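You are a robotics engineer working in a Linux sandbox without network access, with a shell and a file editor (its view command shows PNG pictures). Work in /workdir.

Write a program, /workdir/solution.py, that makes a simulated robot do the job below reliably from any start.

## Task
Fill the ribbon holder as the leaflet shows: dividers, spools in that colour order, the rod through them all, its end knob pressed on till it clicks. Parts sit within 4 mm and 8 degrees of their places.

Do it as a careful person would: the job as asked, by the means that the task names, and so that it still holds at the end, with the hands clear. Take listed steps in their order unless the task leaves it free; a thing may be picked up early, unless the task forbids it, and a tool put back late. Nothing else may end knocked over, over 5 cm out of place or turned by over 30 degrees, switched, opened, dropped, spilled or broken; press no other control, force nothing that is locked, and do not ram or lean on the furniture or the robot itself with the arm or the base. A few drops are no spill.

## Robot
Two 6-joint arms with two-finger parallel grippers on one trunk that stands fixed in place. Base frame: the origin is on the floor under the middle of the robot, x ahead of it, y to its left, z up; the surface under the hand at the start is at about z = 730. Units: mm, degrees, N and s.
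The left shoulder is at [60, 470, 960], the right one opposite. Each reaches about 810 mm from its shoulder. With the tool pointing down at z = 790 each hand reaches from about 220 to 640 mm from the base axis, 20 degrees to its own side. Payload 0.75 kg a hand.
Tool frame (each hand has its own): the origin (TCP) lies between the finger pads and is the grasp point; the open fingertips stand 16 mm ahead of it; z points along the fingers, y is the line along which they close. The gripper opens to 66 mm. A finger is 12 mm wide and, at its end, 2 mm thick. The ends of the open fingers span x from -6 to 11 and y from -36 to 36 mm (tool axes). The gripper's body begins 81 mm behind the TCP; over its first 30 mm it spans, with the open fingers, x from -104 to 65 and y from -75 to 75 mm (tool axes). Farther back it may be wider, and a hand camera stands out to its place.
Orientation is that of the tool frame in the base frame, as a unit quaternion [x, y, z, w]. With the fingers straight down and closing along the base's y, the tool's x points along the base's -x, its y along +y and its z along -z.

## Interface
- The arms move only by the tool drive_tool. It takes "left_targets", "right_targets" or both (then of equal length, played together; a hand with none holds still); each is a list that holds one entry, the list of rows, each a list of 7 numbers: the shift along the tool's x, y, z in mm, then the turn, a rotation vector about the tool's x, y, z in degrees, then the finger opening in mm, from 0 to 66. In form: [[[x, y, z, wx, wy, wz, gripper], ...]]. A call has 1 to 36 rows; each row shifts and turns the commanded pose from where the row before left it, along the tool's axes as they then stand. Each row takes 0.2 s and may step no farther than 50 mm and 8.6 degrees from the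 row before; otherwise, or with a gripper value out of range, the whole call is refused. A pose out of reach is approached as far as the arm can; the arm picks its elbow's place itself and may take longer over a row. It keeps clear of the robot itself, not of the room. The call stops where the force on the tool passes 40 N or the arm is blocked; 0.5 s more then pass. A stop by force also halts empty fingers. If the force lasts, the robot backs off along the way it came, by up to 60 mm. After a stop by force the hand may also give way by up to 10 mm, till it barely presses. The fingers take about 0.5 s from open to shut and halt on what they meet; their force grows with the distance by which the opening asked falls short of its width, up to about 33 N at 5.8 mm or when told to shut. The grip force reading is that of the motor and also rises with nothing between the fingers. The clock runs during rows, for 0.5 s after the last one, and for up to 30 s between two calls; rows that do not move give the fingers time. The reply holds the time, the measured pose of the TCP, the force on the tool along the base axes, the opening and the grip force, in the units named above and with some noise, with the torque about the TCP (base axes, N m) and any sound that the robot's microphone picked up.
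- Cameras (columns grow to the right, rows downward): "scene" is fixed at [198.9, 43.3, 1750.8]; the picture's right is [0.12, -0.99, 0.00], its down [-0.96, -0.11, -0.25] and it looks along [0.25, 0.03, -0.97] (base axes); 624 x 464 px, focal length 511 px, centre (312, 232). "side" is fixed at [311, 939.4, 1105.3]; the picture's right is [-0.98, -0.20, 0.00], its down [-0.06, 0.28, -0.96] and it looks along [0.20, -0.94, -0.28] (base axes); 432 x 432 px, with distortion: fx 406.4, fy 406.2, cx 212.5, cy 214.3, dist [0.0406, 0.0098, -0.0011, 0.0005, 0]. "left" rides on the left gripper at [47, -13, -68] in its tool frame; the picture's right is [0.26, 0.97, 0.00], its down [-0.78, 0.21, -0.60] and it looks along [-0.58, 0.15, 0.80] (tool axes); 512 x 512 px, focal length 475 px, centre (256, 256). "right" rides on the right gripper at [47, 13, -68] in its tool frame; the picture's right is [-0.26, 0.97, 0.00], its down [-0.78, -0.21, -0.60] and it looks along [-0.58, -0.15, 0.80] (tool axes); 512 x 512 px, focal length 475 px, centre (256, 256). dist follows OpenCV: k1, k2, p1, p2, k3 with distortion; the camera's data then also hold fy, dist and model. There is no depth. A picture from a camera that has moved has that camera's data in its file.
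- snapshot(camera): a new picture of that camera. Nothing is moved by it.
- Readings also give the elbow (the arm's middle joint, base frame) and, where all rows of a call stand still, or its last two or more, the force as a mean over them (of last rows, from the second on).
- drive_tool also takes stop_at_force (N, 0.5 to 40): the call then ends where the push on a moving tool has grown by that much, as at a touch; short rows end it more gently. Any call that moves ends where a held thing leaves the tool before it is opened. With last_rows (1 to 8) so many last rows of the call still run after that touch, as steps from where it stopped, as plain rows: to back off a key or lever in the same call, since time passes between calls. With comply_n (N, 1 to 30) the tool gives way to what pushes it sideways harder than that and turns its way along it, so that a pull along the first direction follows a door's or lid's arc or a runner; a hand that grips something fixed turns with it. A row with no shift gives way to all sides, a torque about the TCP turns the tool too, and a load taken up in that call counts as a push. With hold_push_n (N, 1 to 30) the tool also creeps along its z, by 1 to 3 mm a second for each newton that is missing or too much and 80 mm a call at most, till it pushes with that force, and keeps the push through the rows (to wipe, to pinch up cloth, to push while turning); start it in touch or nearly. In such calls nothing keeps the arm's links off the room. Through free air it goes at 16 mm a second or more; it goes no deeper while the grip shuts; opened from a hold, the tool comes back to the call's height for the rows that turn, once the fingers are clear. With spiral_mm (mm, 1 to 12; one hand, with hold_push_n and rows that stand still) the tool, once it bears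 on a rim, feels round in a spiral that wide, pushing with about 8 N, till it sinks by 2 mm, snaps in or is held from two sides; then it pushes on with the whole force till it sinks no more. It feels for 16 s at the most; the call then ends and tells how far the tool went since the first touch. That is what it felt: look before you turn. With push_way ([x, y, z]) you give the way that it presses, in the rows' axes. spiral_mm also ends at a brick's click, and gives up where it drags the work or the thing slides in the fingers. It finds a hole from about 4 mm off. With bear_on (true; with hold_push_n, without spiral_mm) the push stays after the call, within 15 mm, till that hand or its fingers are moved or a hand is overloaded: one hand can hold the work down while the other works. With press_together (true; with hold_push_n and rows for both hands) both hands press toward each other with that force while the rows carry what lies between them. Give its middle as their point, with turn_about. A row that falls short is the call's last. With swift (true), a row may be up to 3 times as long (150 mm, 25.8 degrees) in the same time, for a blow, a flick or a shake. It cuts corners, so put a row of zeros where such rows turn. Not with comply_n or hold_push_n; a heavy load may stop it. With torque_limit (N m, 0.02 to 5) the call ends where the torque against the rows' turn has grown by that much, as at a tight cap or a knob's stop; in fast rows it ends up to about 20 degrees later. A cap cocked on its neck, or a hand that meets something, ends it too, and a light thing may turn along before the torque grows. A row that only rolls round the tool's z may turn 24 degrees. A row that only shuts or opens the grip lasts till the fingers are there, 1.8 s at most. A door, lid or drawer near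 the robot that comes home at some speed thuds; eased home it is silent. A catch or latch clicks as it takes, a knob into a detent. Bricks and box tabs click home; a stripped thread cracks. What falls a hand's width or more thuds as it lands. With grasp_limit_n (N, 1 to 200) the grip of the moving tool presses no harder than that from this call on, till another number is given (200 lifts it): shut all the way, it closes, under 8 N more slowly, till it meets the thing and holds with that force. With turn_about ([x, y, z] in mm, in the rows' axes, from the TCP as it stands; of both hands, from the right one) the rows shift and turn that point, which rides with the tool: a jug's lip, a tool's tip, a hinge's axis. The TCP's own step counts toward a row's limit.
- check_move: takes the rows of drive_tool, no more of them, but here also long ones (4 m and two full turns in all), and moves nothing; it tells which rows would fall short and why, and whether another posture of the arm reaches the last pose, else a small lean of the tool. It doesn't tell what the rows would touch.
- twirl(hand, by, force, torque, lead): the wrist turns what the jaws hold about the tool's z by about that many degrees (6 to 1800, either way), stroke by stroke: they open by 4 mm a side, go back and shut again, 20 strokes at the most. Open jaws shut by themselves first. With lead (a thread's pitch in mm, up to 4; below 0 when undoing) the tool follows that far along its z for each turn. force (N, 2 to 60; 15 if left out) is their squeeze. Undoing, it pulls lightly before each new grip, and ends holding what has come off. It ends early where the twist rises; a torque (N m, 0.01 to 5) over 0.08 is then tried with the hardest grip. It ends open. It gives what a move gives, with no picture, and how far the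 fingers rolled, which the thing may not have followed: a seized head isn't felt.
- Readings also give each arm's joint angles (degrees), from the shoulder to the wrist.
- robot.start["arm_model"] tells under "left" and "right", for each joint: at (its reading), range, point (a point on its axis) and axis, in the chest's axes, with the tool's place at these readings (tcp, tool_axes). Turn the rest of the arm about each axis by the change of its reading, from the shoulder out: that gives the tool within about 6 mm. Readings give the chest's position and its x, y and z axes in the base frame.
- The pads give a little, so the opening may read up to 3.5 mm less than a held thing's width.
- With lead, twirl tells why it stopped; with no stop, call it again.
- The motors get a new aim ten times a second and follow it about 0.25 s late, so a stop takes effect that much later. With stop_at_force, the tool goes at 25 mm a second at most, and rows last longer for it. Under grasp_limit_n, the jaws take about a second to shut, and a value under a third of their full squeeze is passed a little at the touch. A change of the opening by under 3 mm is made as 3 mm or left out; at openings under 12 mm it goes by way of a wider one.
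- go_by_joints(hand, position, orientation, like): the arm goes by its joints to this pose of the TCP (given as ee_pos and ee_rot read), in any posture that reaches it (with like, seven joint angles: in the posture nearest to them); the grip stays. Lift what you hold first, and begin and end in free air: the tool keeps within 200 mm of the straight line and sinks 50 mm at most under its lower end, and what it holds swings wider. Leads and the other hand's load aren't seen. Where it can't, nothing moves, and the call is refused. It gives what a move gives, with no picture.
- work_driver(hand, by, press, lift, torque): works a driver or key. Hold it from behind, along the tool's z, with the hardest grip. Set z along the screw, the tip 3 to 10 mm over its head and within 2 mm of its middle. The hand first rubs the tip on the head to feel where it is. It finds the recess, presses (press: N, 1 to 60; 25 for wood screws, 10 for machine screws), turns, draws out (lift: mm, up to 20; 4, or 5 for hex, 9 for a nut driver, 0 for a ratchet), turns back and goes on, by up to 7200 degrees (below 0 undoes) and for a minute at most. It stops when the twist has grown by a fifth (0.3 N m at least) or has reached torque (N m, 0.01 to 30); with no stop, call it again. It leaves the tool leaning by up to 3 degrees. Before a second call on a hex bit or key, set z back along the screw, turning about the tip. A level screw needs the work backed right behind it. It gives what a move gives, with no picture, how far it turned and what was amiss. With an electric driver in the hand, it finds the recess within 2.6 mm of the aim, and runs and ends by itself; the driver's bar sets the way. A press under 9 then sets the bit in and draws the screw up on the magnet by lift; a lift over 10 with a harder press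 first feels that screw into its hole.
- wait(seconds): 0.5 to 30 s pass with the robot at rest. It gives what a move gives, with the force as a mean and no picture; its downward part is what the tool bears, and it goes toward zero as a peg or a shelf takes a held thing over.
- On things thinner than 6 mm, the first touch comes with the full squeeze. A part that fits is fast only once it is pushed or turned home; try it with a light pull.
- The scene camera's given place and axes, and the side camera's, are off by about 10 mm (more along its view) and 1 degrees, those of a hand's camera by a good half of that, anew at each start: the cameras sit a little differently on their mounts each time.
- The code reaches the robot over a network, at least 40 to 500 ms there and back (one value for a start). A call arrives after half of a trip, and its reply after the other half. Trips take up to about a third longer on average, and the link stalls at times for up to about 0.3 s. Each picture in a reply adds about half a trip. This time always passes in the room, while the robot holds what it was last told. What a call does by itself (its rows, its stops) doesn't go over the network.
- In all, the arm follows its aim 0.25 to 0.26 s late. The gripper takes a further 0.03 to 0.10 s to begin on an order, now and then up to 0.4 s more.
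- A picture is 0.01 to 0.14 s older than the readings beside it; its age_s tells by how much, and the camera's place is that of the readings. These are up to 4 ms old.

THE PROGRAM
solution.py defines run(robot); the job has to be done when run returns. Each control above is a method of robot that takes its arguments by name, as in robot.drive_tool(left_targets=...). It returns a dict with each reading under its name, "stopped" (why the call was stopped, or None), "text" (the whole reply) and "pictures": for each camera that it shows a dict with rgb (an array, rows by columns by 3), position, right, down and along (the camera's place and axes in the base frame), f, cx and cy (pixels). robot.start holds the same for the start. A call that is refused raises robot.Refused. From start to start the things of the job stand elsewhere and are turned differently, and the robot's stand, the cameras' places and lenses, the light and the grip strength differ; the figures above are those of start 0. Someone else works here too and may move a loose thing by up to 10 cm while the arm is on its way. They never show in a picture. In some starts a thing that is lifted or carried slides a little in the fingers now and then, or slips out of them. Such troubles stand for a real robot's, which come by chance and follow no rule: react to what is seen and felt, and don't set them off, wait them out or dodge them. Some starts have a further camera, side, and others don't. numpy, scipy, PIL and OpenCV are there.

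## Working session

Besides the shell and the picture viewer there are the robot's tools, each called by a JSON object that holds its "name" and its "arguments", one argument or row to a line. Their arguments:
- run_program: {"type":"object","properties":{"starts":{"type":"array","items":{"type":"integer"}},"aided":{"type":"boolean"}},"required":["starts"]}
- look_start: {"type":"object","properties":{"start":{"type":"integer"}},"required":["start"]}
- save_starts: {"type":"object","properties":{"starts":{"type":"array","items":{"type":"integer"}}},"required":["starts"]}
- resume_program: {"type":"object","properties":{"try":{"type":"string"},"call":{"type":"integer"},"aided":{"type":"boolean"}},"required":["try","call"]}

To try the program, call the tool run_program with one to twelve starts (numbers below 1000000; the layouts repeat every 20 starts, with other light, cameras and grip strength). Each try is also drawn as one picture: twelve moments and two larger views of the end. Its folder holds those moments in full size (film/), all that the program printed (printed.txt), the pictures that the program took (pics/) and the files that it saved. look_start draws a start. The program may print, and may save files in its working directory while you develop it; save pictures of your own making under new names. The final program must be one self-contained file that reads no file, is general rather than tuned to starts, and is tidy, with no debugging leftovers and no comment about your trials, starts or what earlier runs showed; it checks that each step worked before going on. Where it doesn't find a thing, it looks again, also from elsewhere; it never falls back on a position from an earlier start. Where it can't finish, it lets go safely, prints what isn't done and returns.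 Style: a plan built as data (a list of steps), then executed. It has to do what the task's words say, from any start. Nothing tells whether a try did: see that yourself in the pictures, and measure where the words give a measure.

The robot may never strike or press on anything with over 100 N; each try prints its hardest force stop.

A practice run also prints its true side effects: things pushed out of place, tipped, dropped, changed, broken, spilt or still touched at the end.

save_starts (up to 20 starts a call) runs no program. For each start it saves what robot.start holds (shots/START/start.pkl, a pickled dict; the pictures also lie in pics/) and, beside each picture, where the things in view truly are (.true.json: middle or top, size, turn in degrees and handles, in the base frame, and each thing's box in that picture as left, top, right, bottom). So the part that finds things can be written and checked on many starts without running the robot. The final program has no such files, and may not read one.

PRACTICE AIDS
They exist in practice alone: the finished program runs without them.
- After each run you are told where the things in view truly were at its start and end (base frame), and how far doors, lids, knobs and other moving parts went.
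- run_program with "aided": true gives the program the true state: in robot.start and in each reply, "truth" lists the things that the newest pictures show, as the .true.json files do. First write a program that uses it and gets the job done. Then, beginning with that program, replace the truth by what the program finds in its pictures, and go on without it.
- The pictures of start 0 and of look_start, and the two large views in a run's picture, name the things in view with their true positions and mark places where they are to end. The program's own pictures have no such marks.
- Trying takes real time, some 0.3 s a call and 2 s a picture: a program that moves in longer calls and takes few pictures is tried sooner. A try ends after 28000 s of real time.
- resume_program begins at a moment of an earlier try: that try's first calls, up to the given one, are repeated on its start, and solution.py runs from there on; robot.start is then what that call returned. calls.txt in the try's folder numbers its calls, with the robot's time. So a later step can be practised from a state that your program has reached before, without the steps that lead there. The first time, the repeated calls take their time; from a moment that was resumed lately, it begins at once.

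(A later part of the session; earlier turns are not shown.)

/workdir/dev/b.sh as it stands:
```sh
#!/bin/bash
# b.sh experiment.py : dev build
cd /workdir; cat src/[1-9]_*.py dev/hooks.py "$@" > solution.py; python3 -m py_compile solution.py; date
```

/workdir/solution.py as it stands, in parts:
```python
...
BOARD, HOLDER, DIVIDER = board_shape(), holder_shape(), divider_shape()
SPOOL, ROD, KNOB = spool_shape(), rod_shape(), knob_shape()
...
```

{"name": "run_program", "arguments": {
  "starts": [0,1,3,4,5,6],
  "aided": true
}}

```text
start 0: the program crashed; ended at 2 s after 2 calls; force stops 0; side effects: none; picture: runs/039_start0/film.png
truly, at the start (base frame, mm): ribbon spool middle [380.0, -25.0, 765.0], turned 0.0 degrees; ribbon spool middle [380.0, -181.0, 765.0], turned 0.0 degrees; ribbon spool middle [380.0, -129.0, 765.0], turned 0.0 degrees; ribbon spool middle [380.0, 27.0, 765.0], turned 0.0 degrees; ribbon spool middle [380.0, -77.0, 765.0], turned 0.0 degrees; divider middle [530.0, -68.0, 759.0], turned -90.0 degrees; divider middle [530.0, -108.0, 759.0], turned -90.0 degrees; divider middle [530.0, -148.0, 759.0], turned -90.0 degrees; divider middle [530.0, -188.0, 759.0], turned -90.0 degrees; spool rod middle [360.0, 324.0, 757.0], turned -179.0 degrees; end knob middle [346.0, 133.0, 748.0], turned 7.0 degrees; ribbon work board middle [450.0, 122.0, 744.0], turned -90.0 degrees; ribbon holder middle [490.0, 122.0, 767.0], turned -90.0 degrees
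truly, at the end (base frame, mm): ribbon spool middle [380.0, -25.0, 765.0], turned 0.0 degrees; ribbon spool middle [380.0, -181.0, 765.0], turned 0.0 degrees; ribbon spool middle [380.0, -129.0, 765.0], turned 0.0 degrees; ribbon spool middle [380.0, 27.0, 765.0], turned 0.0 degrees; ribbon spool middle [380.0, -77.0, 765.0], turned 0.0 degrees; divider middle [530.0, -68.0, 759.0], turned -90.0 degrees; divider middle [530.0, -108.0, 759.0], turned -90.0 degrees; divider middle [530.0, -148.0, 759.0], turned -90.0 degrees; divider middle [530.0, -188.0, 759.0], turned -90.0 degrees; spool rod middle [360.0, 324.0, 757.0], turned -179.0 degrees; end knob middle [346.0, 133.0, 748.0], turned 7.0 degrees; ribbon work board middle [450.0, 122.0, 744.0], turned -90.0 degrees; ribbon holder middle [490.0, 122.0, 767.0], turned -90.0 degrees
Traceback (most recent call last):
  File "solution.py", line 1997, in run
    if not carry_out(job, step):
           ~~~~~~~~~^^^^^^^^^^^
  File "solution.py", line 1827, in carry_out
    step.action(job, *step.arguments)
    ~~~~~~~~~~~^^^^^^^^^^^^^^^^^^^^^^
  File "solution.py", line 1447, in get_ready
    arm.calibrate()
    ~~~~~~~~~~~~~^^
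  File "solution.py", line 682, in calibrate
    self.grip(opening)
    ~~~~~~~~~^^^^^^^^^
  File "solution.py", line 816, in grip
    self.drive([self.joints + self.lead(self.joints, 0)])
    ~~~~~~~~~~^^^^^^^^^^^^^^^^^^^^^^^^^^^^^^^^^^^^^^^^^^^
  File "solution.py", line 1926, in drive
    with open('joints.txt', 'a') as f: print(DEV['calls'], int(self.side == 'left'), *np.r_[self.command, self.joints, self.force, self.reply[self.side + '_torque'], self.chain.forward(self.joints)[1].ravel()].round(4), file=f)
                                       ~~~~~^^^^^^^^^^^^^^^^^^^^^^^^^^^^^^^^^^^^^^^^^^^^^^^^^^^^^^^^^^^^^^^^^^^^^^^^^^^^^^^^^^^^^^^^^^^^^^^^^^^^^^^^^^^^^^^^^^^^^^^^^^^^^^^^^^^^^^^^^^^^^^^^^^^^^^^^^^^^^^^^^^^^^^^^^^^^^^^^^^^^^^^
TypeError: <lambda>() got an unexpected keyword argument 'file'

During handling of the above exception, another exception occurred:

Traceback (most recent call last):
  File "solution.py", line 2000, in run
    except Exception: say(traceback.format_exc()); print('CRASH', traceback.format_exc()[-300:])
                      ~~~^^^^^^^^^^^^^^^^^^^^^^^^
  File "solution.py", line 1850, in say
    with open('dev.txt', 'a') as f: print('[c%d t%.0f]' % (DEV['calls'], DEV['t']), *a, file=f)
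                                    ~~~~~^^^^^^^^^^^^^^^^^^^^^^^^^^^^^^^^^^^^^^^^^^^^^^^^^^^^^^
TypeError: <lambda>() got an unexpected keyword argument 'file'

start 1: the program crashed; ended at 2 s after 2 calls; force stops 0; side effects: none; picture: runs/039_start1/film.png
truly, at the start (base frame, mm): ribbon spool middle [330.0, 25.0, 765.0], turned 0.0 degrees; ribbon spool middle [330.0, -131.0, 765.0], turned 0.0 degrees; ribbon spool middle [330.0, -79.0, 765.0], turned 0.0 degrees; ribbon spool middle [330.0, 77.0, 765.0], turned 0.0 degrees; ribbon spool middle [330.0, -27.0, 765.0], turned 0.0 degrees; divider middle [480.0, -18.0, 759.0], turned -90.0 degrees; divider middle [480.0, -58.0, 759.0], turned -90.0 degrees; divider middle [480.0, -98.0, 759.0], turned -90.0 degrees; divider middle [480.0, -138.0, 759.0], turned -90.0 degrees; spool rod middle [310.0, 374.0, 757.0], turned -179.0 degrees; end knob middle [325.0, 231.0, 748.0], turned 84.0 degrees; ribbon holder middle [440.0, 172.0, 767.0], turned -90.0 degrees; ribbon work board middle [400.0, 172.0, 744.0], turned -90.0 degrees; ribbon holder leaflet middle [722.0, 95.0, 863.0], turned -88.0 degrees
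truly, at the end (base frame, mm): ribbon spool middle [330.0, 25.0, 765.0], turned 0.0 degrees; ribbon spool middle [330.0, -131.0, 765.0], turned 0.0 degrees; ribbon spool middle [330.0, -79.0, 765.0], turned 0.0 degrees; ribbon spool middle [330.0, 77.0, 765.0], turned 0.0 degrees; ribbon spool middle [330.0, -27.0, 765.0], turned 0.0 degrees; divider middle [480.0, -18.0, 759.0], turned -90.0 degrees; divider middle [480.0, -58.0, 759.0], turned -90.0 degrees; divider middle [480.0, -98.0, 759.0], turned -90.0 degrees; divider middle [480.0, -138.0, 759.0], turned -90.0 degrees; spool rod middle [310.0, 374.0, 757.0], turned -179.0 degrees; end knob middle [325.0, 231.0, 748.0], turned 84.0 degrees; ribbon holder middle [440.0, 172.0, 767.0], turned -90.0 degrees; ribbon work board middle [400.0, 172.0, 744.0], turned -90.0 degrees; ribbon holder leaflet middle [722.0, 95.0, 863.0], turned -88.0 degrees
Traceback (most recent call last):
  File "solution.py", line 1997, in run
    if not carry_out(job, step):
           ~~~~~~~~~^^^^^^^^^^^
  File "solution.py", line 1827, in carry_out
    step.action(job, *step.arguments)
    ~~~~~~~~~~~^^^^^^^^^^^^^^^^^^^^^^
  File "solution.py", line 1447, in get_ready
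    arm.calibrate()
    ~~~~~~~~~~~~~^^
  File "solution.py", line 682, in calibrate
    self.grip(opening)
    ~~~~~~~~~^^^^^^^^^
  File "solution.py", line 816, in grip
    self.drive([self.joints + self.lead(self.joints, 0)])
    ~~~~~~~~~~^^^^^^^^^^^^^^^^^^^^^^^^^^^^^^^^^^^^^^^^^^^
  File "solution.py", line 1926, in drive
    with open('joints.txt', 'a') as f: print(DEV['calls'], int(self.side == 'left'), *np.r_[self.command, self.joints, self.force, self.reply[self.side + '_torque'], self.chain.forward(self.joints)[1].ravel()].round(4), file=f)
                                       ~~~~~^^^^^^^^^^^^^^^^^^^^^^^^^^^^^^^^^^^^^^^^^^^^^^^^^^^^^^^^^^^^^^^^^^^^^^^^^^^^^^^^^^^^^^^^^^^^^^^^^^^^^^^^^^^^^^^^^^^^^^^^^^^^^^^^^^^^^^^^^^^^^^^^^^^^^^^^^^^^^^^^^^^^^^^^^^^^^^^^^^^^^^^
TypeError: <lambda>() got an unexpected keyword argument 'file'

During handling of the above exception, another exception occurred:

Traceback (most recent call last):
  File "solution.py", line 2000, in run
    except Exception: say(traceback.format_exc()); print('CRASH', traceback.format_exc()[-300:])
                      ~~~^^^^^^^^^^^^^^^^^^^^^^^^
  File "solution.py", line 1850, in say
    with open('dev.txt', 'a') as f: print('[c%d t%.0f]' % (DEV['calls'], DEV['t']), *a, file=f)
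                                    ~~~~~^^^^^^^^^^^^^^^^^^^^^^^^^^^^^^^^^^^^^^^^^^^^^^^^^^^^^^
TypeError: <lambda>() got an unexpected keyword argument 'file'

start 3: the program crashed; ended at 2 s after 2 calls; force stops 0; side effects: none; picture: runs/039_start3/film.png
truly, at the start (base frame, mm): ribbon spool middle [330.0, -125.0, 765.0], turned 0.0 degrees; ribbon spool middle [330.0, -281.0, 765.0], turned 0.0 degrees; ribbon spool middle [330.0, -229.0, 765.0], turned 0.0 degrees; ribbon spool middle [330.0, -73.0, 765.0], turned 0.0 degrees; ribbon spool middle [330.0, -177.0, 765.0], turned 0.0 degrees; divider middle [480.0, -168.0, 759.0], turned -90.0 degrees; divider middle [480.0, -208.0, 759.0], turned -90.0 degrees; divider middle [480.0, -248.0, 759.0], turned -90.0 degrees; divider middle [480.0, -288.0, 759.0], turned -90.0 degrees; spool rod middle [310.0, 224.0, 757.0], turned -179.0 degrees; end knob middle [354.0, -19.0, 748.0], turned -73.0 degrees; ribbon holder middle [440.0, 22.0, 767.0], turned -90.0 degrees; ribbon work board middle [400.0, 22.0, 744.0], turned -90.0 degrees; ribbon holder leaflet middle [738.0, 3.0, 863.0], turned -103.0 degrees
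truly, at the end (base frame, mm): ribbon spool middle [330.0, -125.0, 765.0], turned 0.0 degrees; ribbon spool middle [330.0, -281.0, 765.0], turned 0.0 degrees; ribbon spool middle [330.0, -229.0, 765.0], turned 0.0 degrees; ribbon spool middle [330.0, -73.0, 765.0], turned 0.0 degrees; ribbon spool middle [330.0, -177.0, 765.0], turned 0.0 degrees; divider middle [480.0, -168.0, 759.0], turned -90.0 degrees; divider middle [480.0, -208.0, 759.0], turned -90.0 degrees; divider middle [480.0, -248.0, 759.0], turned -90.0 degrees; divider middle [480.0, -288.0, 759.0], turned -90.0 degrees; spool rod middle [310.0, 224.0, 757.0], turned -179.0 degrees; end knob middle [354.0, -19.0, 748.0], turned -73.0 degrees; ribbon holder middle [440.0, 22.0, 767.0], turned -90.0 degrees; ribbon work board middle [400.0, 22.0, 744.0], turned -90.0 degrees; ribbon holder leaflet middle [738.0, 3.0, 863.0], turned -103.0 degrees
Traceback (most recent call last):
  File "solution.py", line 1997, in run
    if not carry_out(job, step):
           ~~~~~~~~~^^^^^^^^^^^
  File "solution.py", line 1827, in carry_out
    step.action(job, *step.arguments)
    ~~~~~~~~~~~^^^^^^^^^^^^^^^^^^^^^^
  File "solution.py", line 1447, in get_ready
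    arm.calibrate()
    ~~~~~~~~~~~~~^^
  File "solution.py", line 682, in calibrate
    self.grip(opening)
    ~~~~~~~~~^^^^^^^^^
  File "solution.py", line 816, in grip
    self.drive([self.joints + self.lead(self.joints, 0)])
    ~~~~~~~~~~^^^^^^^^^^^^^^^^^^^^^^^^^^^^^^^^^^^^^^^^^^^
  File "solution.py", line 1926, in drive
    with open('joints.txt', 'a') as f: print(DEV['calls'], int(self.side == 'left'), *np.r_[self.command, self.joints, self.force, self.reply[self.side + '_torque'], self.chain.forward(self.joints)[1].ravel()].round(4), file=f)
                                       ~~~~~^^^^^^^^^^^^^^^^^^^^^^^^^^^^^^^^^^^^^^^^^^^^^^^^^^^^^^^^^^^^^^^^^^^^^^^^^^^^^^^^^^^^^^^^^^^^^^^^^^^^^^^^^^^^^^^^^^^^^^^^^^^^^^^^^^^^^^^^^^^^^^^^^^^^^^^^^^^^^^^^^^^^^^^^^^^^^^^^^^^^^^^
TypeError: <lambda>() got an unexpected keyword argument 'file'

During handling of the above exception, another exception occurred:

Traceback (most recent call last):
  File "solution.py", line 2000, in run
    except Exception: say(traceback.format_exc()); print('CRASH', traceback.format_exc()[-300:])
                      ~~~^^^^^^^^^^^^^^^^^^^^^^^^
  File "solution.py", line 1850, in say
    with open('dev.txt', 'a') as f: print('[c%d t%.0f]' % (DEV['calls'], DEV['t']), *a, file=f)
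                                    ~~~~~^^^^^^^^^^^^^^^^^^^^^^^^^^^^^^^^^^^^^^^^^^^^^^^^^^^^^^
TypeError: <lambda>() got an unexpected keyword argument 'file'

start 4: the program crashed; ended at 2 s after 2 calls; force stops 0; side effects: none; picture: runs/039_start4/film.png
truly, at the start (base frame, mm): ribbon spool middle [430.0, -25.0, 765.0], turned 0.0 degrees; ribbon spool middle [430.0, -181.0, 765.0], turned 0.0 degrees; ribbon spool middle [430.0, -129.0, 765.0], turned 0.0 degrees; ribbon spool middle [430.0, 27.0, 765.0], turned 0.0 degrees; ribbon spool middle [430.0, -77.0, 765.0], turned 0.0 degrees; divider middle [580.0, -68.0, 759.0], turned -90.0 degrees; divider middle [580.0, -108.0, 759.0], turned -90.0 degrees; divider middle [580.0, -148.0, 759.0], turned -90.0 degrees; divider middle [580.0, -188.0, 759.0], turned -90.0 degrees; spool rod middle [410.0, 324.0, 757.0], turned -179.0 degrees; end knob middle [432.0, 172.0, 748.0], turned -152.0 degrees; ribbon work board middle [500.0, 122.0, 744.0], turned -90.0 degrees; ribbon holder middle [540.0, 122.0, 767.0], turned -90.0 degrees
truly, at the end (base frame, mm): ribbon spool middle [430.0, -25.0, 765.0], turned 0.0 degrees; ribbon spool middle [430.0, -181.0, 765.0], turned 0.0 degrees; ribbon spool middle [430.0, -129.0, 765.0], turned 0.0 degrees; ribbon spool middle [430.0, 27.0, 765.0], turned 0.0 degrees; ribbon spool middle [430.0, -77.0, 765.0], turned 0.0 degrees; divider middle [580.0, -68.0, 759.0], turned -90.0 degrees; divider middle [580.0, -108.0, 759.0], turned -90.0 degrees; divider middle [580.0, -148.0, 759.0], turned -90.0 degrees; divider middle [580.0, -188.0, 759.0], turned -90.0 degrees; spool rod middle [410.0, 324.0, 757.0], turned -179.0 degrees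; end knob middle [432.0, 172.0, 748.0], turned -152.0 degrees; ribbon work board middle [500.0, 122.0, 744.0], turned -90.0 degrees; ribbon holder middle [540.0, 122.0, 767.0], turned -90.0 degrees
Traceback (most recent call last):
  File "solution.py", line 1997, in run
    if not carry_out(job, step):
           ~~~~~~~~~^^^^^^^^^^^
  File "solution.py", line 1827, in carry_out
    step.action(job, *step.arguments)
    ~~~~~~~~~~~^^^^^^^^^^^^^^^^^^^^^^
  File "solution.py", line 1447, in get_ready
    arm.calibrate()
    ~~~~~~~~~~~~~^^
  File "solution.py", line 682, in calibrate
    self.grip(opening)
    ~~~~~~~~~^^^^^^^^^
  File "solution.py", line 816, in grip
    self.drive([self.joints + self.lead(self.joints, 0)])
    ~~~~~~~~~~^^^^^^^^^^^^^^^^^^^^^^^^^^^^^^^^^^^^^^^^^^^
  File "solution.py", line 1926, in drive
    with open('joints.txt', 'a') as f: print(DEV['calls'], int(self.side == 'left'), *np.r_[self.command, self.joints, self.force, self.reply[self.side + '_torque'], self.chain.forward(self.joints)[1].ravel()].round(4), file=f)
                                       ~~~~~^^^^^^^^^^^^^^^^^^^^^^^^^^^^^^^^^^^^^^^^^^^^^^^^^^^^^^^^^^^^^^^^^^^^^^^^^^^^^^^^^^^^^^^^^^^^^^^^^^^^^^^^^^^^^^^^^^^^^^^^^^^^^^^^^^^^^^^^^^^^^^^^^^^^^^^^^^^^^^^^^^^^^^^^^^^^^^^^^^^^^^^
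TypeError: <lambda>() got an unexpected keyword argument 'file'

During handling of the above exception, another exception occurred:

Traceback (most recent call last):
  File "solution.py", line 2000, in run
    except Exception: say(traceback.format_exc()); print('CRASH', traceback.format_exc()[-300:])
                      ~~~^^^^^^^^^^^^^^^^^^^^^^^^
  File "solution.py", line 1850, in say
    with open('dev.txt', 'a') as f: print('[c%d t%.0f]' % (DEV['calls'], DEV['t']), *a, file=f)
                                    ~~~~~^^^^^^^^^^^^^^^^^^^^^^^^^^^^^^^^^^^^^^^^^^^^^^^^^^^^^^
TypeError: <lambda>() got an unexpected keyword argument 'file'

start 5: the program crashed; ended at 2 s after 2 calls; force stops 0; side effects: none; picture: runs/039_start5/film.png
truly, at the start (base frame, mm): ribbon spool middle [330.0, -25.0, 765.0], turned 0.0 degrees; ribbon spool middle [330.0, -181.0, 765.0], turned 0.0 degrees; ribbon spool middle [330.0, -129.0, 765.0], turned 0.0 degrees; ribbon spool middle [330.0, 27.0, 765.0], turned 0.0 degrees; ribbon spool middle [330.0, -77.0, 765.0], turned 0.0 degrees; divider middle [480.0, -68.0, 759.0], turned -90.0 degrees; divider middle [480.0, -108.0, 759.0], turned -90.0 degrees; divider middle [480.0, -148.0, 759.0], turned -90.0 degrees; divider middle [480.0, -188.0, 759.0], turned -90.0 degrees; spool rod middle [310.0, 324.0, 757.0], turned -179.0 degrees; end knob middle [384.0, 14.0, 749.0], turned 180.0 degrees; ribbon holder middle [440.0, 122.0, 767.0], turned -90.0 degrees; ribbon work board middle [400.0, 122.0, 744.0], turned -90.0 degrees; ribbon holder leaflet middle [705.0, 8.0, 863.0], turned -93.0 degrees
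truly, at the end (base frame, mm): ribbon spool middle [330.0, -25.0, 765.0], turned 0.0 degrees; ribbon spool middle [330.0, -181.0, 765.0], turned 0.0 degrees; ribbon spool middle [330.0, -129.0, 765.0], turned 0.0 degrees; ribbon spool middle [330.0, 27.0, 765.0], turned 0.0 degrees; ribbon spool middle [330.0, -77.0, 765.0], turned 0.0 degrees; divider middle [480.0, -68.0, 759.0], turned -90.0 degrees; divider middle [480.0, -108.0, 759.0], turned -90.0 degrees; divider middle [480.0, -148.0, 759.0], turned -90.0 degrees; divider middle [480.0, -188.0, 759.0], turned -90.0 degrees; spool rod middle [310.0, 324.0, 757.0], turned -179.0 degrees; end knob middle [384.0, 14.0, 749.0], turned 180.0 degrees; ribbon holder middle [440.0, 122.0, 767.0], turned -90.0 degrees; ribbon work board middle [400.0, 122.0, 744.0], turned -90.0 degrees; ribbon holder leaflet middle [705.0, 8.0, 863.0], turned -93.0 degrees
Traceback (most recent call last):
  File "solution.py", line 1997, in run
    if not carry_out(job, step):
           ~~~~~~~~~^^^^^^^^^^^
  File "solution.py", line 1827, in carry_out
    step.action(job, *step.arguments)
    ~~~~~~~~~~~^^^^^^^^^^^^^^^^^^^^^^
  File "solution.py", line 1447, in get_ready
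    arm.calibrate()
    ~~~~~~~~~~~~~^^
  File "solution.py", line 682, in calibrate
    self.grip(opening)
    ~~~~~~~~~^^^^^^^^^
  File "solution.py", line 816, in grip
    self.drive([self.joints + self.lead(self.joints, 0)])
    ~~~~~~~~~~^^^^^^^^^^^^^^^^^^^^^^^^^^^^^^^^^^^^^^^^^^^
  File "solution.py", line 1926, in drive
    with open('joints.txt', 'a') as f: print(DEV['calls'], int(self.side == 'left'), *np.r_[self.command, self.joints, self.force, self.reply[self.side + '_torque'], self.chain.forward(self.joints)[1].ravel()].round(4), file=f)
                                       ~~~~~^^^^^^^^^^^^^^^^^^^^^^^^^^^^^^^^^^^^^^^^^^^^^^^^^^^^^^^^^^^^^^^^^^^^^^^^^^^^^^^^^^^^^^^^^^^^^^^^^^^^^^^^^^^^^^^^^^^^^^^^^^^^^^^^^^^^^^^^^^^^^^^^^^^^^^^^^^^^^^^^^^^^^^^^^^^^^^^^^^^^^^^
TypeError: <lambda>() got an unexpected keyword argument 'file'

During handling of the above exception, another exception occurred:

Traceback (most recent call last):
  File "solution.py", line 2000, in run
    except Exception: say(traceback.format_exc()); print('CRASH', traceback.format_exc()[-300:])
                      ~~~^^^^^^^^^^^^^^^^^^^^^^^^
  File "solution.py", line 1850, in say
    with open('dev.txt', 'a') as f: print('[c%d t%.0f]' % (DEV['calls'], DEV['t']), *a, file=f)
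                                    ~~~~~^^^^^^^^^^^^^^^^^^^^^^^^^^^^^^^^^^^^^^^^^^^^^^^^^^^^^^
TypeError: <lambda>() got an unexpected keyword argument 'file'

start 6: the program crashed; ended at 2 s after 2 calls; force stops 0; side effects: none; picture: runs/039_start6/film.png
truly, at the start (base frame, mm): ribbon spool middle [380.0, -75.0, 765.0], turned 0.0 degrees; ribbon spool middle [380.0, -231.0, 765.0], turned 0.0 degrees; ribbon spool middle [380.0, -179.0, 765.0], turned 0.0 degrees; ribbon spool middle [380.0, -23.0, 765.0], turned 0.0 degrees; ribbon spool middle [380.0, -127.0, 765.0], turned 0.0 degrees; divider middle [530.0, -118.0, 759.0], turned -90.0 degrees; divider middle [530.0, -158.0, 759.0], turned -90.0 degrees; divider middle [530.0, -198.0, 759.0], turned -90.0 degrees; divider middle [530.0, -238.0, 759.0], turned -90.0 degrees; spool rod middle [360.0, 274.0, 757.0], turned -179.0 degrees; end knob middle [350.0, 47.0, 748.0], turned 52.0 degrees; ribbon work board middle [450.0, 72.0, 744.0], turned -90.0 degrees; ribbon holder middle [490.0, 72.0, 767.0], turned -90.0 degrees
truly, at the end (base frame, mm): ribbon spool middle [380.0, -75.0, 765.0], turned 0.0 degrees; ribbon spool middle [380.0, -231.0, 765.0], turned 0.0 degrees; ribbon spool middle [380.0, -179.0, 765.0], turned 0.0 degrees; ribbon spool middle [380.0, -23.0, 765.0], turned 0.0 degrees; ribbon spool middle [380.0, -127.0, 765.0], turned 0.0 degrees; divider middle [530.0, -118.0, 759.0], turned -90.0 degrees; divider middle [530.0, -158.0, 759.0], turned -90.0 degrees; divider middle [530.0, -198.0, 759.0], turned -90.0 degrees; divider middle [530.0, -238.0, 759.0], turned -90.0 degrees; spool rod middle [360.0, 274.0, 757.0], turned -179.0 degrees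; end knob middle [350.0, 47.0, 748.0], turned 52.0 degrees; ribbon work board middle [450.0, 72.0, 744.0], turned -90.0 degrees; ribbon holder middle [490.0, 72.0, 767.0], turned -90.0 degrees
Traceback (most recent call last):
  File "solution.py", line 1997, in run
    if not carry_out(job, step):
           ~~~~~~~~~^^^^^^^^^^^
  File "solution.py", line 1827, in carry_out
    step.action(job, *step.arguments)
    ~~~~~~~~~~~^^^^^^^^^^^^^^^^^^^^^^
  File "solution.py", line 1447, in get_ready
    arm.calibrate()
    ~~~~~~~~~~~~~^^
  File "solution.py", line 682, in calibrate
    self.grip(opening)
    ~~~~~~~~~^^^^^^^^^
  File "solution.py", line 816, in grip
    self.drive([self.joints + self.lead(self.joints, 0)])
    ~~~~~~~~~~^^^^^^^^^^^^^^^^^^^^^^^^^^^^^^^^^^^^^^^^^^^
  File "solution.py", line 1926, in drive
    with open('joints.txt', 'a') as f: print(DEV['calls'], int(self.side == 'left'), *np.r_[self.command, self.joints, self.force, self.reply[self.side + '_torque'], self.chain.forward(self.joints)[1].ravel()].round(4), file=f)
                                       ~~~~~^^^^^^^^^^^^^^^^^^^^^^^^^^^^^^^^^^^^^^^^^^^^^^^^^^^^^^^^^^^^^^^^^^^^^^^^^^^^^^^^^^^^^^^^^^^^^^^^^^^^^^^^^^^^^^^^^^^^^^^^^^^^^^^^^^^^^^^^^^^^^^^^^^^^^^^^^^^^^^^^^^^^^^^^^^^^^^^^^^^^^^^
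TypeError: <lambda>() got an unexpected keyword argument 'file'

During handling of the above exception, another exception occurred:

Traceback (most recent call last):
  File "solution.py", line 2000, in run
    except Exception: say(traceback.format_exc()); print('CRASH', traceback.format_exc()[-300:])
                      ~~~^^^^^^^^^^^^^^^^^^^^^^^^
  File "solution.py", line 1850, in say
    with open('dev.txt', 'a') as f: print('[c%d t%.0f]' % (DEV['calls'], DEV['t']), *a, file=f)
                                    ~~~~~^^^^^^^^^^^^^^^^^^^^^^^^^^^^^^^^^^^^^^^^^^^^^^^^^^^^^^
TypeError: <lambda>() got an unexpected keyword argument 'file'
```

```bash
cd /workdir && cat > tmp/cfg.py <<'EOF'
SEED=0; HEIGHTS=(15,60); STEPS=99; SHARE={DIVIDER:0.7,SPOOL:0.5,ROD:1,KNOB:1}
import builtins
def print(*a, **k):
    if k or not str(a[0]).startswith('Trying'): builtins.print(*a, **k)
EOF
dev/b.sh dev/full.py tmp/cfg.py dev/inject.py; python3 -c "
import runpy; g=runpy.run_path('/workdir/solution.py'); g['print']('ok'); g['print']('Trying')"
```

```text
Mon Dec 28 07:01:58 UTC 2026
ok
```

{"name": "run_program", "arguments": {
  "starts": [0,1,3,4,5,6],
  "aided": true
}}

```text
start 0: the program ran to its end; ended at 1750 s after 756 calls; force stops 0; side effects: none; picture: runs/040_start0/film.png
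truly, at the start (base frame, mm): ribbon spool middle [380.0, -25.0, 765.0], turned 0.0 degrees; ribbon spool middle [380.0, -181.0, 765.0], turned 0.0 degrees; ribbon spool middle [380.0, -129.0, 765.0], turned 0.0 degrees; ribbon spool middle [380.0, 27.0, 765.0], turned 0.0 degrees; ribbon spool middle [380.0, -77.0, 765.0], turned 0.0 degrees; divider middle [530.0, -68.0, 759.0], turned -90.0 degrees; divider middle [530.0, -108.0, 759.0], turned -90.0 degrees; divider middle [530.0, -148.0, 759.0], turned -90.0 degrees; divider middle [530.0, -188.0, 759.0], turned -90.0 degrees; spool rod middle [360.0, 324.0, 757.0], turned -179.0 degrees; end knob middle [346.0, 133.0, 748.0], turned 7.0 degrees; ribbon work board middle [450.0, 122.0, 744.0], turned -90.0 degrees; ribbon holder middle [490.0, 122.0, 767.0], turned -90.0 degrees
truly, at the end (base frame, mm): ribbon spool middle [486.0, 176.0, 775.0], turned -180.0 degrees; ribbon spool middle [491.0, 147.0, 775.0], turned 0.0 degrees; ribbon spool middle [488.0, 123.0, 775.0], turned 1.0 degrees; ribbon spool middle [491.0, 93.0, 775.0], turned 0.0 degrees; ribbon spool middle [490.0, 62.0, 775.0], turned -180.0 degrees; divider middle [490.0, 163.0, 769.0], turned -90.0 degrees; divider middle [490.0, 135.0, 769.0], turned -90.0 degrees; divider middle [268.0, 69.0, 738.0], turned 0.0 degrees; divider middle [527.0, -188.0, 759.0], turned -90.0 degrees; spool rod middle [360.0, 324.0, 757.0], turned -179.0 degrees; end knob middle [346.0, 133.0, 748.0], turned 7.0 degrees; leaf pane middle [446.0, 608.0, 739.0], turned 0.0 degrees; leaf pane middle [444.0, 692.0, 739.0], turned -94.0 degrees; leaf pane middle [552.0, 596.0, 739.0], turned 144.0 degrees; leaf pane middle [545.0, 674.0, 739.0], turned 38.0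 degrees
FAILED slot divider 3 into its grooves
FAILED slot divider 4 into its grooves

start 1: the program ran to its end; ended at 1742 s after 610 calls; force stops 3, the hardest at 40 N; side effects: none; picture: runs/040_start1/film.png
truly, at the start (base frame, mm): ribbon spool middle [330.0, 25.0, 765.0], turned 0.0 degrees; ribbon spool middle [330.0, -131.0, 765.0], turned 0.0 degrees; ribbon spool middle [330.0, -79.0, 765.0], turned 0.0 degrees; ribbon spool middle [330.0, 77.0, 765.0], turned 0.0 degrees; ribbon spool middle [330.0, -27.0, 765.0], turned 0.0 degrees; divider middle [480.0, -18.0, 759.0], turned -90.0 degrees; divider middle [480.0, -58.0, 759.0], turned -90.0 degrees; divider middle [480.0, -98.0, 759.0], turned -90.0 degrees; divider middle [480.0, -138.0, 759.0], turned -90.0 degrees; spool rod middle [310.0, 374.0, 757.0], turned -179.0 degrees; end knob middle [325.0, 231.0, 748.0], turned 84.0 degrees; ribbon holder middle [440.0, 172.0, 767.0], turned -90.0 degrees; ribbon work board middle [400.0, 172.0, 744.0], turned -90.0 degrees; ribbon holder leaflet middle [722.0, 95.0, 863.0], turned -88.0 degrees
truly, at the end (base frame, mm): ribbon spool middle [409.0, 268.0, 775.0], turned -1.0 degrees; ribbon spool middle [295.0, -89.0, 766.0], turned -2.0 degrees; ribbon spool middle [412.0, 230.0, 775.0], turned -122.0 degrees; ribbon spool middle [407.0, 184.0, 775.0], turned -2.0 degrees; ribbon spool middle [295.0, 15.0, 766.0], turned -1.0 degrees; divider middle [412.0, 254.0, 769.0], turned -91.0 degrees; divider middle [493.0, 44.0, 749.0], turned 19.0 degrees; divider middle [446.0, -58.0, 759.0], turned -91.0 degrees; divider middle [445.0, -98.0, 759.0], turned -91.0 degrees; spool rod middle [282.0, 415.0, 757.0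], turned -179.0 degrees; end knob middle [295.0, 273.0, 748.0], turned 83.0 degrees; leaf pane middle [396.0, 658.0, 739.0], turned 0.0 degrees; leaf pane middle [394.0, 742.0, 739.0], turned -94.0 degrees; leaf pane middle [502.0, 646.0, 739.0], turned 144.0 degrees; leaf pane middle [495.0, 724.0, 739.0], turned 38.0 degrees; ribbon holder middle [410.0, 211.0, 767.0], turned -91.0 degrees
FAILED slot divider 2 into its grooves
FAILED slot divider 3 into its grooves
FAILED slot divider 4 into its grooves
FAILED lay the orange spool in its bay
FAILED lay the purple spool in its bay

start 3: the program ran to its end; ended at 956 s after 573 calls; force stops 0; side effects: none; picture: runs/040_start3/film.png
truly, at the start (base frame, mm): ribbon spool middle [330.0, -125.0, 765.0], turned 0.0 degrees; ribbon spool middle [330.0, -281.0, 765.0], turned 0.0 degrees; ribbon spool middle [330.0, -229.0, 765.0], turned 0.0 degrees; ribbon spool middle [330.0, -73.0, 765.0], turned 0.0 degrees; ribbon spool middle [330.0, -177.0, 765.0], turned 0.0 degrees; divider middle [480.0, -168.0, 759.0], turned -90.0 degrees; divider middle [480.0, -208.0, 759.0], turned -90.0 degrees; divider middle [480.0, -248.0, 759.0], turned -90.0 degrees; divider middle [480.0, -288.0, 759.0], turned -90.0 degrees; spool rod middle [310.0, 224.0, 757.0], turned -179.0 degrees; end knob middle [354.0, -19.0, 748.0], turned -73.0 degrees; ribbon holder middle [440.0, 22.0, 767.0], turned -90.0 degrees; ribbon work board middle [400.0, 22.0, 744.0], turned -90.0 degrees; ribbon holder leaflet middle [738.0, 3.0, 863.0], turned -103.0 degrees
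truly, at the end (base frame, mm): ribbon spool middle [443.0, 72.0, 775.0], turned -1.0 degrees; ribbon spool middle [442.0, 43.0, 775.0], turned -1.0 degrees; ribbon spool middle [441.0, 16.0, 775.0], turned -1.0 degrees; ribbon spool middle [442.0, -12.0, 775.0], turned -1.0 degrees; ribbon spool middle [440.0, -41.0, 775.0], turned -1.0 degrees; divider middle [441.0, 57.0, 769.0], turned -91.0 degrees; divider middle [441.0, 29.0, 769.0], turned -91.0 degrees; divider middle [440.0, 1.0, 769.0], turned -91.0 degrees; divider middle [440.0, -27.0, 769.0], turned -92.0 degrees; spool rod middle [440.0, 19.0, 774.0], turned -165.0 degrees; end knob middle [438.0, -71.0, 774.0], turned 179.0 degrees; leaf pane middle [396.0, 508.0, 739.0], turned 0.0 degrees; leaf pane middle [502.0, 496.0, 739.0], turned 144.0 degrees; leaf pane middle [621.0, 512.0, 740.0], turned 86.0 degrees

start 4: the program ran to its end; ended at 992 s after 580 calls; force stops 0; side effects: none; picture: runs/040_start4/film.png
truly, at the start (base frame, mm): ribbon spool middle [430.0, -25.0, 765.0], turned 0.0 degrees; ribbon spool middle [430.0, -181.0, 765.0], turned 0.0 degrees; ribbon spool middle [430.0, -129.0, 765.0], turned 0.0 degrees; ribbon spool middle [430.0, 27.0, 765.0], turned 0.0 degrees; ribbon spool middle [430.0, -77.0, 765.0], turned 0.0 degrees; divider middle [580.0, -68.0, 759.0], turned -90.0 degrees; divider middle [580.0, -108.0, 759.0], turned -90.0 degrees; divider middle [580.0, -148.0, 759.0], turned -90.0 degrees; divider middle [580.0, -188.0, 759.0], turned -90.0 degrees; spool rod middle [410.0, 324.0, 757.0], turned -179.0 degrees; end knob middle [432.0, 172.0, 748.0], turned -152.0 degrees; ribbon work board middle [500.0, 122.0, 744.0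], turned -90.0 degrees; ribbon holder middle [540.0, 122.0, 767.0], turned -90.0 degrees
truly, at the end (base frame, mm): ribbon spool middle [538.0, 175.0, 775.0], turned 180.0 degrees; ribbon spool middle [538.0, 149.0, 775.0], turned 1.0 degrees; ribbon spool middle [537.0, 121.0, 775.0], turned 1.0 degrees; ribbon spool middle [540.0, 93.0, 775.0], turned 1.0 degrees; ribbon spool middle [540.0, 66.0, 775.0], turned 1.0 degrees; divider middle [539.0, 162.0, 769.0], turned -89.0 degrees; divider middle [539.0, 134.0, 769.0], turned -89.0 degrees; divider middle [364.0, -22.0, 741.0], turned -5.0 degrees; divider middle [539.0, 79.0, 769.0], turned -89.0 degrees; spool rod middle [410.0, 324.0, 757.0], turned -179.0 degrees; end knob middle [432.0, 172.0, 748.0], turned -152.0 degrees; leaf pane middle [496.0, 608.0, 739.0], turned 0.0 degrees; leaf pane middle [494.0, 692.0, 739.0], turned -94.0 degrees; leaf pane middle [602.0, 596.0, 739.0], turned 144.0 degrees; leaf pane middle [595.0, 674.0, 739.0], turned 38.0 degrees
FAILED slot divider 3 into its grooves

start 5: the program ran to its end; ended at 2319 s after 921 calls; force stops 0; side effects: ribbon rod on the floor; picture: runs/040_start5/film.png
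truly, at the start (base frame, mm): ribbon spool middle [330.0, -25.0, 765.0], turned 0.0 degrees; ribbon spool middle [330.0, -181.0, 765.0], turned 0.0 degrees; ribbon spool middle [330.0, -129.0, 765.0], turned 0.0 degrees; ribbon spool middle [330.0, 27.0, 765.0], turned 0.0 degrees; ribbon spool middle [330.0, -77.0, 765.0], turned 0.0 degrees; divider middle [480.0, -68.0, 759.0], turned -90.0 degrees; divider middle [480.0, -108.0, 759.0], turned -90.0 degrees; divider middle [480.0, -148.0, 759.0], turned -90.0 degrees; divider middle [480.0, -188.0, 759.0], turned -90.0 degrees; spool rod middle [310.0, 324.0, 757.0], turned -179.0 degrees; end knob middle [384.0, 14.0, 749.0], turned 180.0 degrees; ribbon holder middle [440.0, 122.0, 767.0], turned -90.0 degrees; ribbon work board middle [400.0, 122.0, 744.0], turned -90.0 degrees; ribbon holder leaflet middle [705.0, 8.0, 863.0], turned -93.0 degrees
truly, at the end (base frame, mm): ribbon spool middle [442.0, 179.0, 775.0], turned -180.0 degrees; ribbon spool middle [438.0, 152.0, 775.0], turned 0.0 degrees; ribbon spool middle [438.0, 124.0, 775.0], turned 0.0 degrees; ribbon spool middle [440.0, 94.0, 775.0], turned 0.0 degrees; ribbon spool middle [438.0, 67.0, 775.0], turned -180.0 degrees; divider middle [439.0, 165.0, 769.0], turned -90.0 degrees; divider middle [438.0, 138.0, 769.0], turned -90.0 degrees; divider middle [439.0, 109.0, 769.0], turned 90.0 degrees; divider middle [439.0, 81.0, 769.0], turned 91.0 degrees; spool rod middle [-58.0, 388.0, 8.0], turned 81.0 degrees; end knob middle [384.0, 14.0, 749.0], turned 180.0 degrees; leaf pane middle [396.0, 608.0, 739.0], turned 0.0 degrees; leaf pane middle [393.0, 692.0, 739.0], turned -94.0 degrees; leaf pane middle [501.0, 597.0, 739.0], turned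 144.0 degrees; leaf pane middle [494.0, 674.0, 739.0], turned 38.0 degrees
solution.py:483: RuntimeWarning: overflow encountered in square
  match = 1 / (1 + (distances[bins, spot[..., 1], spot[..., 0]] / blur) ** 2)
FAILED push the rod through from the left

start 6: the program ran to its end; ended at 1319 s after 521 calls; force stops 0; side effects: none; picture: runs/040_start6/film.png
truly, at the start (base frame, mm): ribbon spool middle [380.0, -75.0, 765.0], turned 0.0 degrees; ribbon spool middle [380.0, -231.0, 765.0], turned 0.0 degrees; ribbon spool middle [380.0, -179.0, 765.0], turned 0.0 degrees; ribbon spool middle [380.0, -23.0, 765.0], turned 0.0 degrees; ribbon spool middle [380.0, -127.0, 765.0], turned 0.0 degrees; divider middle [530.0, -118.0, 759.0], turned -90.0 degrees; divider middle [530.0, -158.0, 759.0], turned -90.0 degrees; divider middle [530.0, -198.0, 759.0], turned -90.0 degrees; divider middle [530.0, -238.0, 759.0], turned -90.0 degrees; spool rod middle [360.0, 274.0, 757.0], turned -179.0 degrees; end knob middle [350.0, 47.0, 748.0], turned 52.0 degrees; ribbon work board middle [450.0, 72.0, 744.0], turned -90.0 degrees; ribbon holder middle [490.0, 72.0, 767.0], turned -90.0 degrees
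truly, at the end (base frame, mm): ribbon spool middle [489.0, 125.0, 775.0], turned -177.0 degrees; ribbon spool middle [490.0, 96.0, 775.0], turned -1.0 degrees; ribbon spool middle [380.0, -152.0, 755.0], turned -90.0 degrees; ribbon spool middle [487.0, 41.0, 775.0], turned 179.0 degrees; ribbon spool middle [380.0, -86.0, 755.0], turned -90.0 degrees; divider middle [491.0, 111.0, 769.0], turned -90.0 degrees; divider middle [560.0, -132.0, 753.0], turned 0.0 degrees; divider middle [491.0, 55.0, 769.0], turned -90.0 degrees; divider middle [491.0, 27.0, 769.0], turned -90.0 degrees; spool rod middle [360.0, 274.0, 757.0], turned -179.0 degrees; end knob middle [350.0, 47.0, 748.0], turned 53.0 degrees; leaf pane middle [446.0, 558.0, 739.0], turned 0.0 degrees; leaf pane middle [444.0, 642.0, 739.0], turned -94.0 degrees; leaf pane middle [552.0, 546.0, 739.0], turned 144.0 degrees; leaf pane middle [545.0, 624.0, 739.0], turned 38.0 degrees
truly, parts that move: card mailer right inner wall turns from 90 (shut) to 0 (open) degrees: 0 at the start, 0 to 0 on the way, 0 at the end
FAILED slot divider 2 into its grooves
FAILED lay the yellow spool in its bay
FAILED lay the purple spool in its bay
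```

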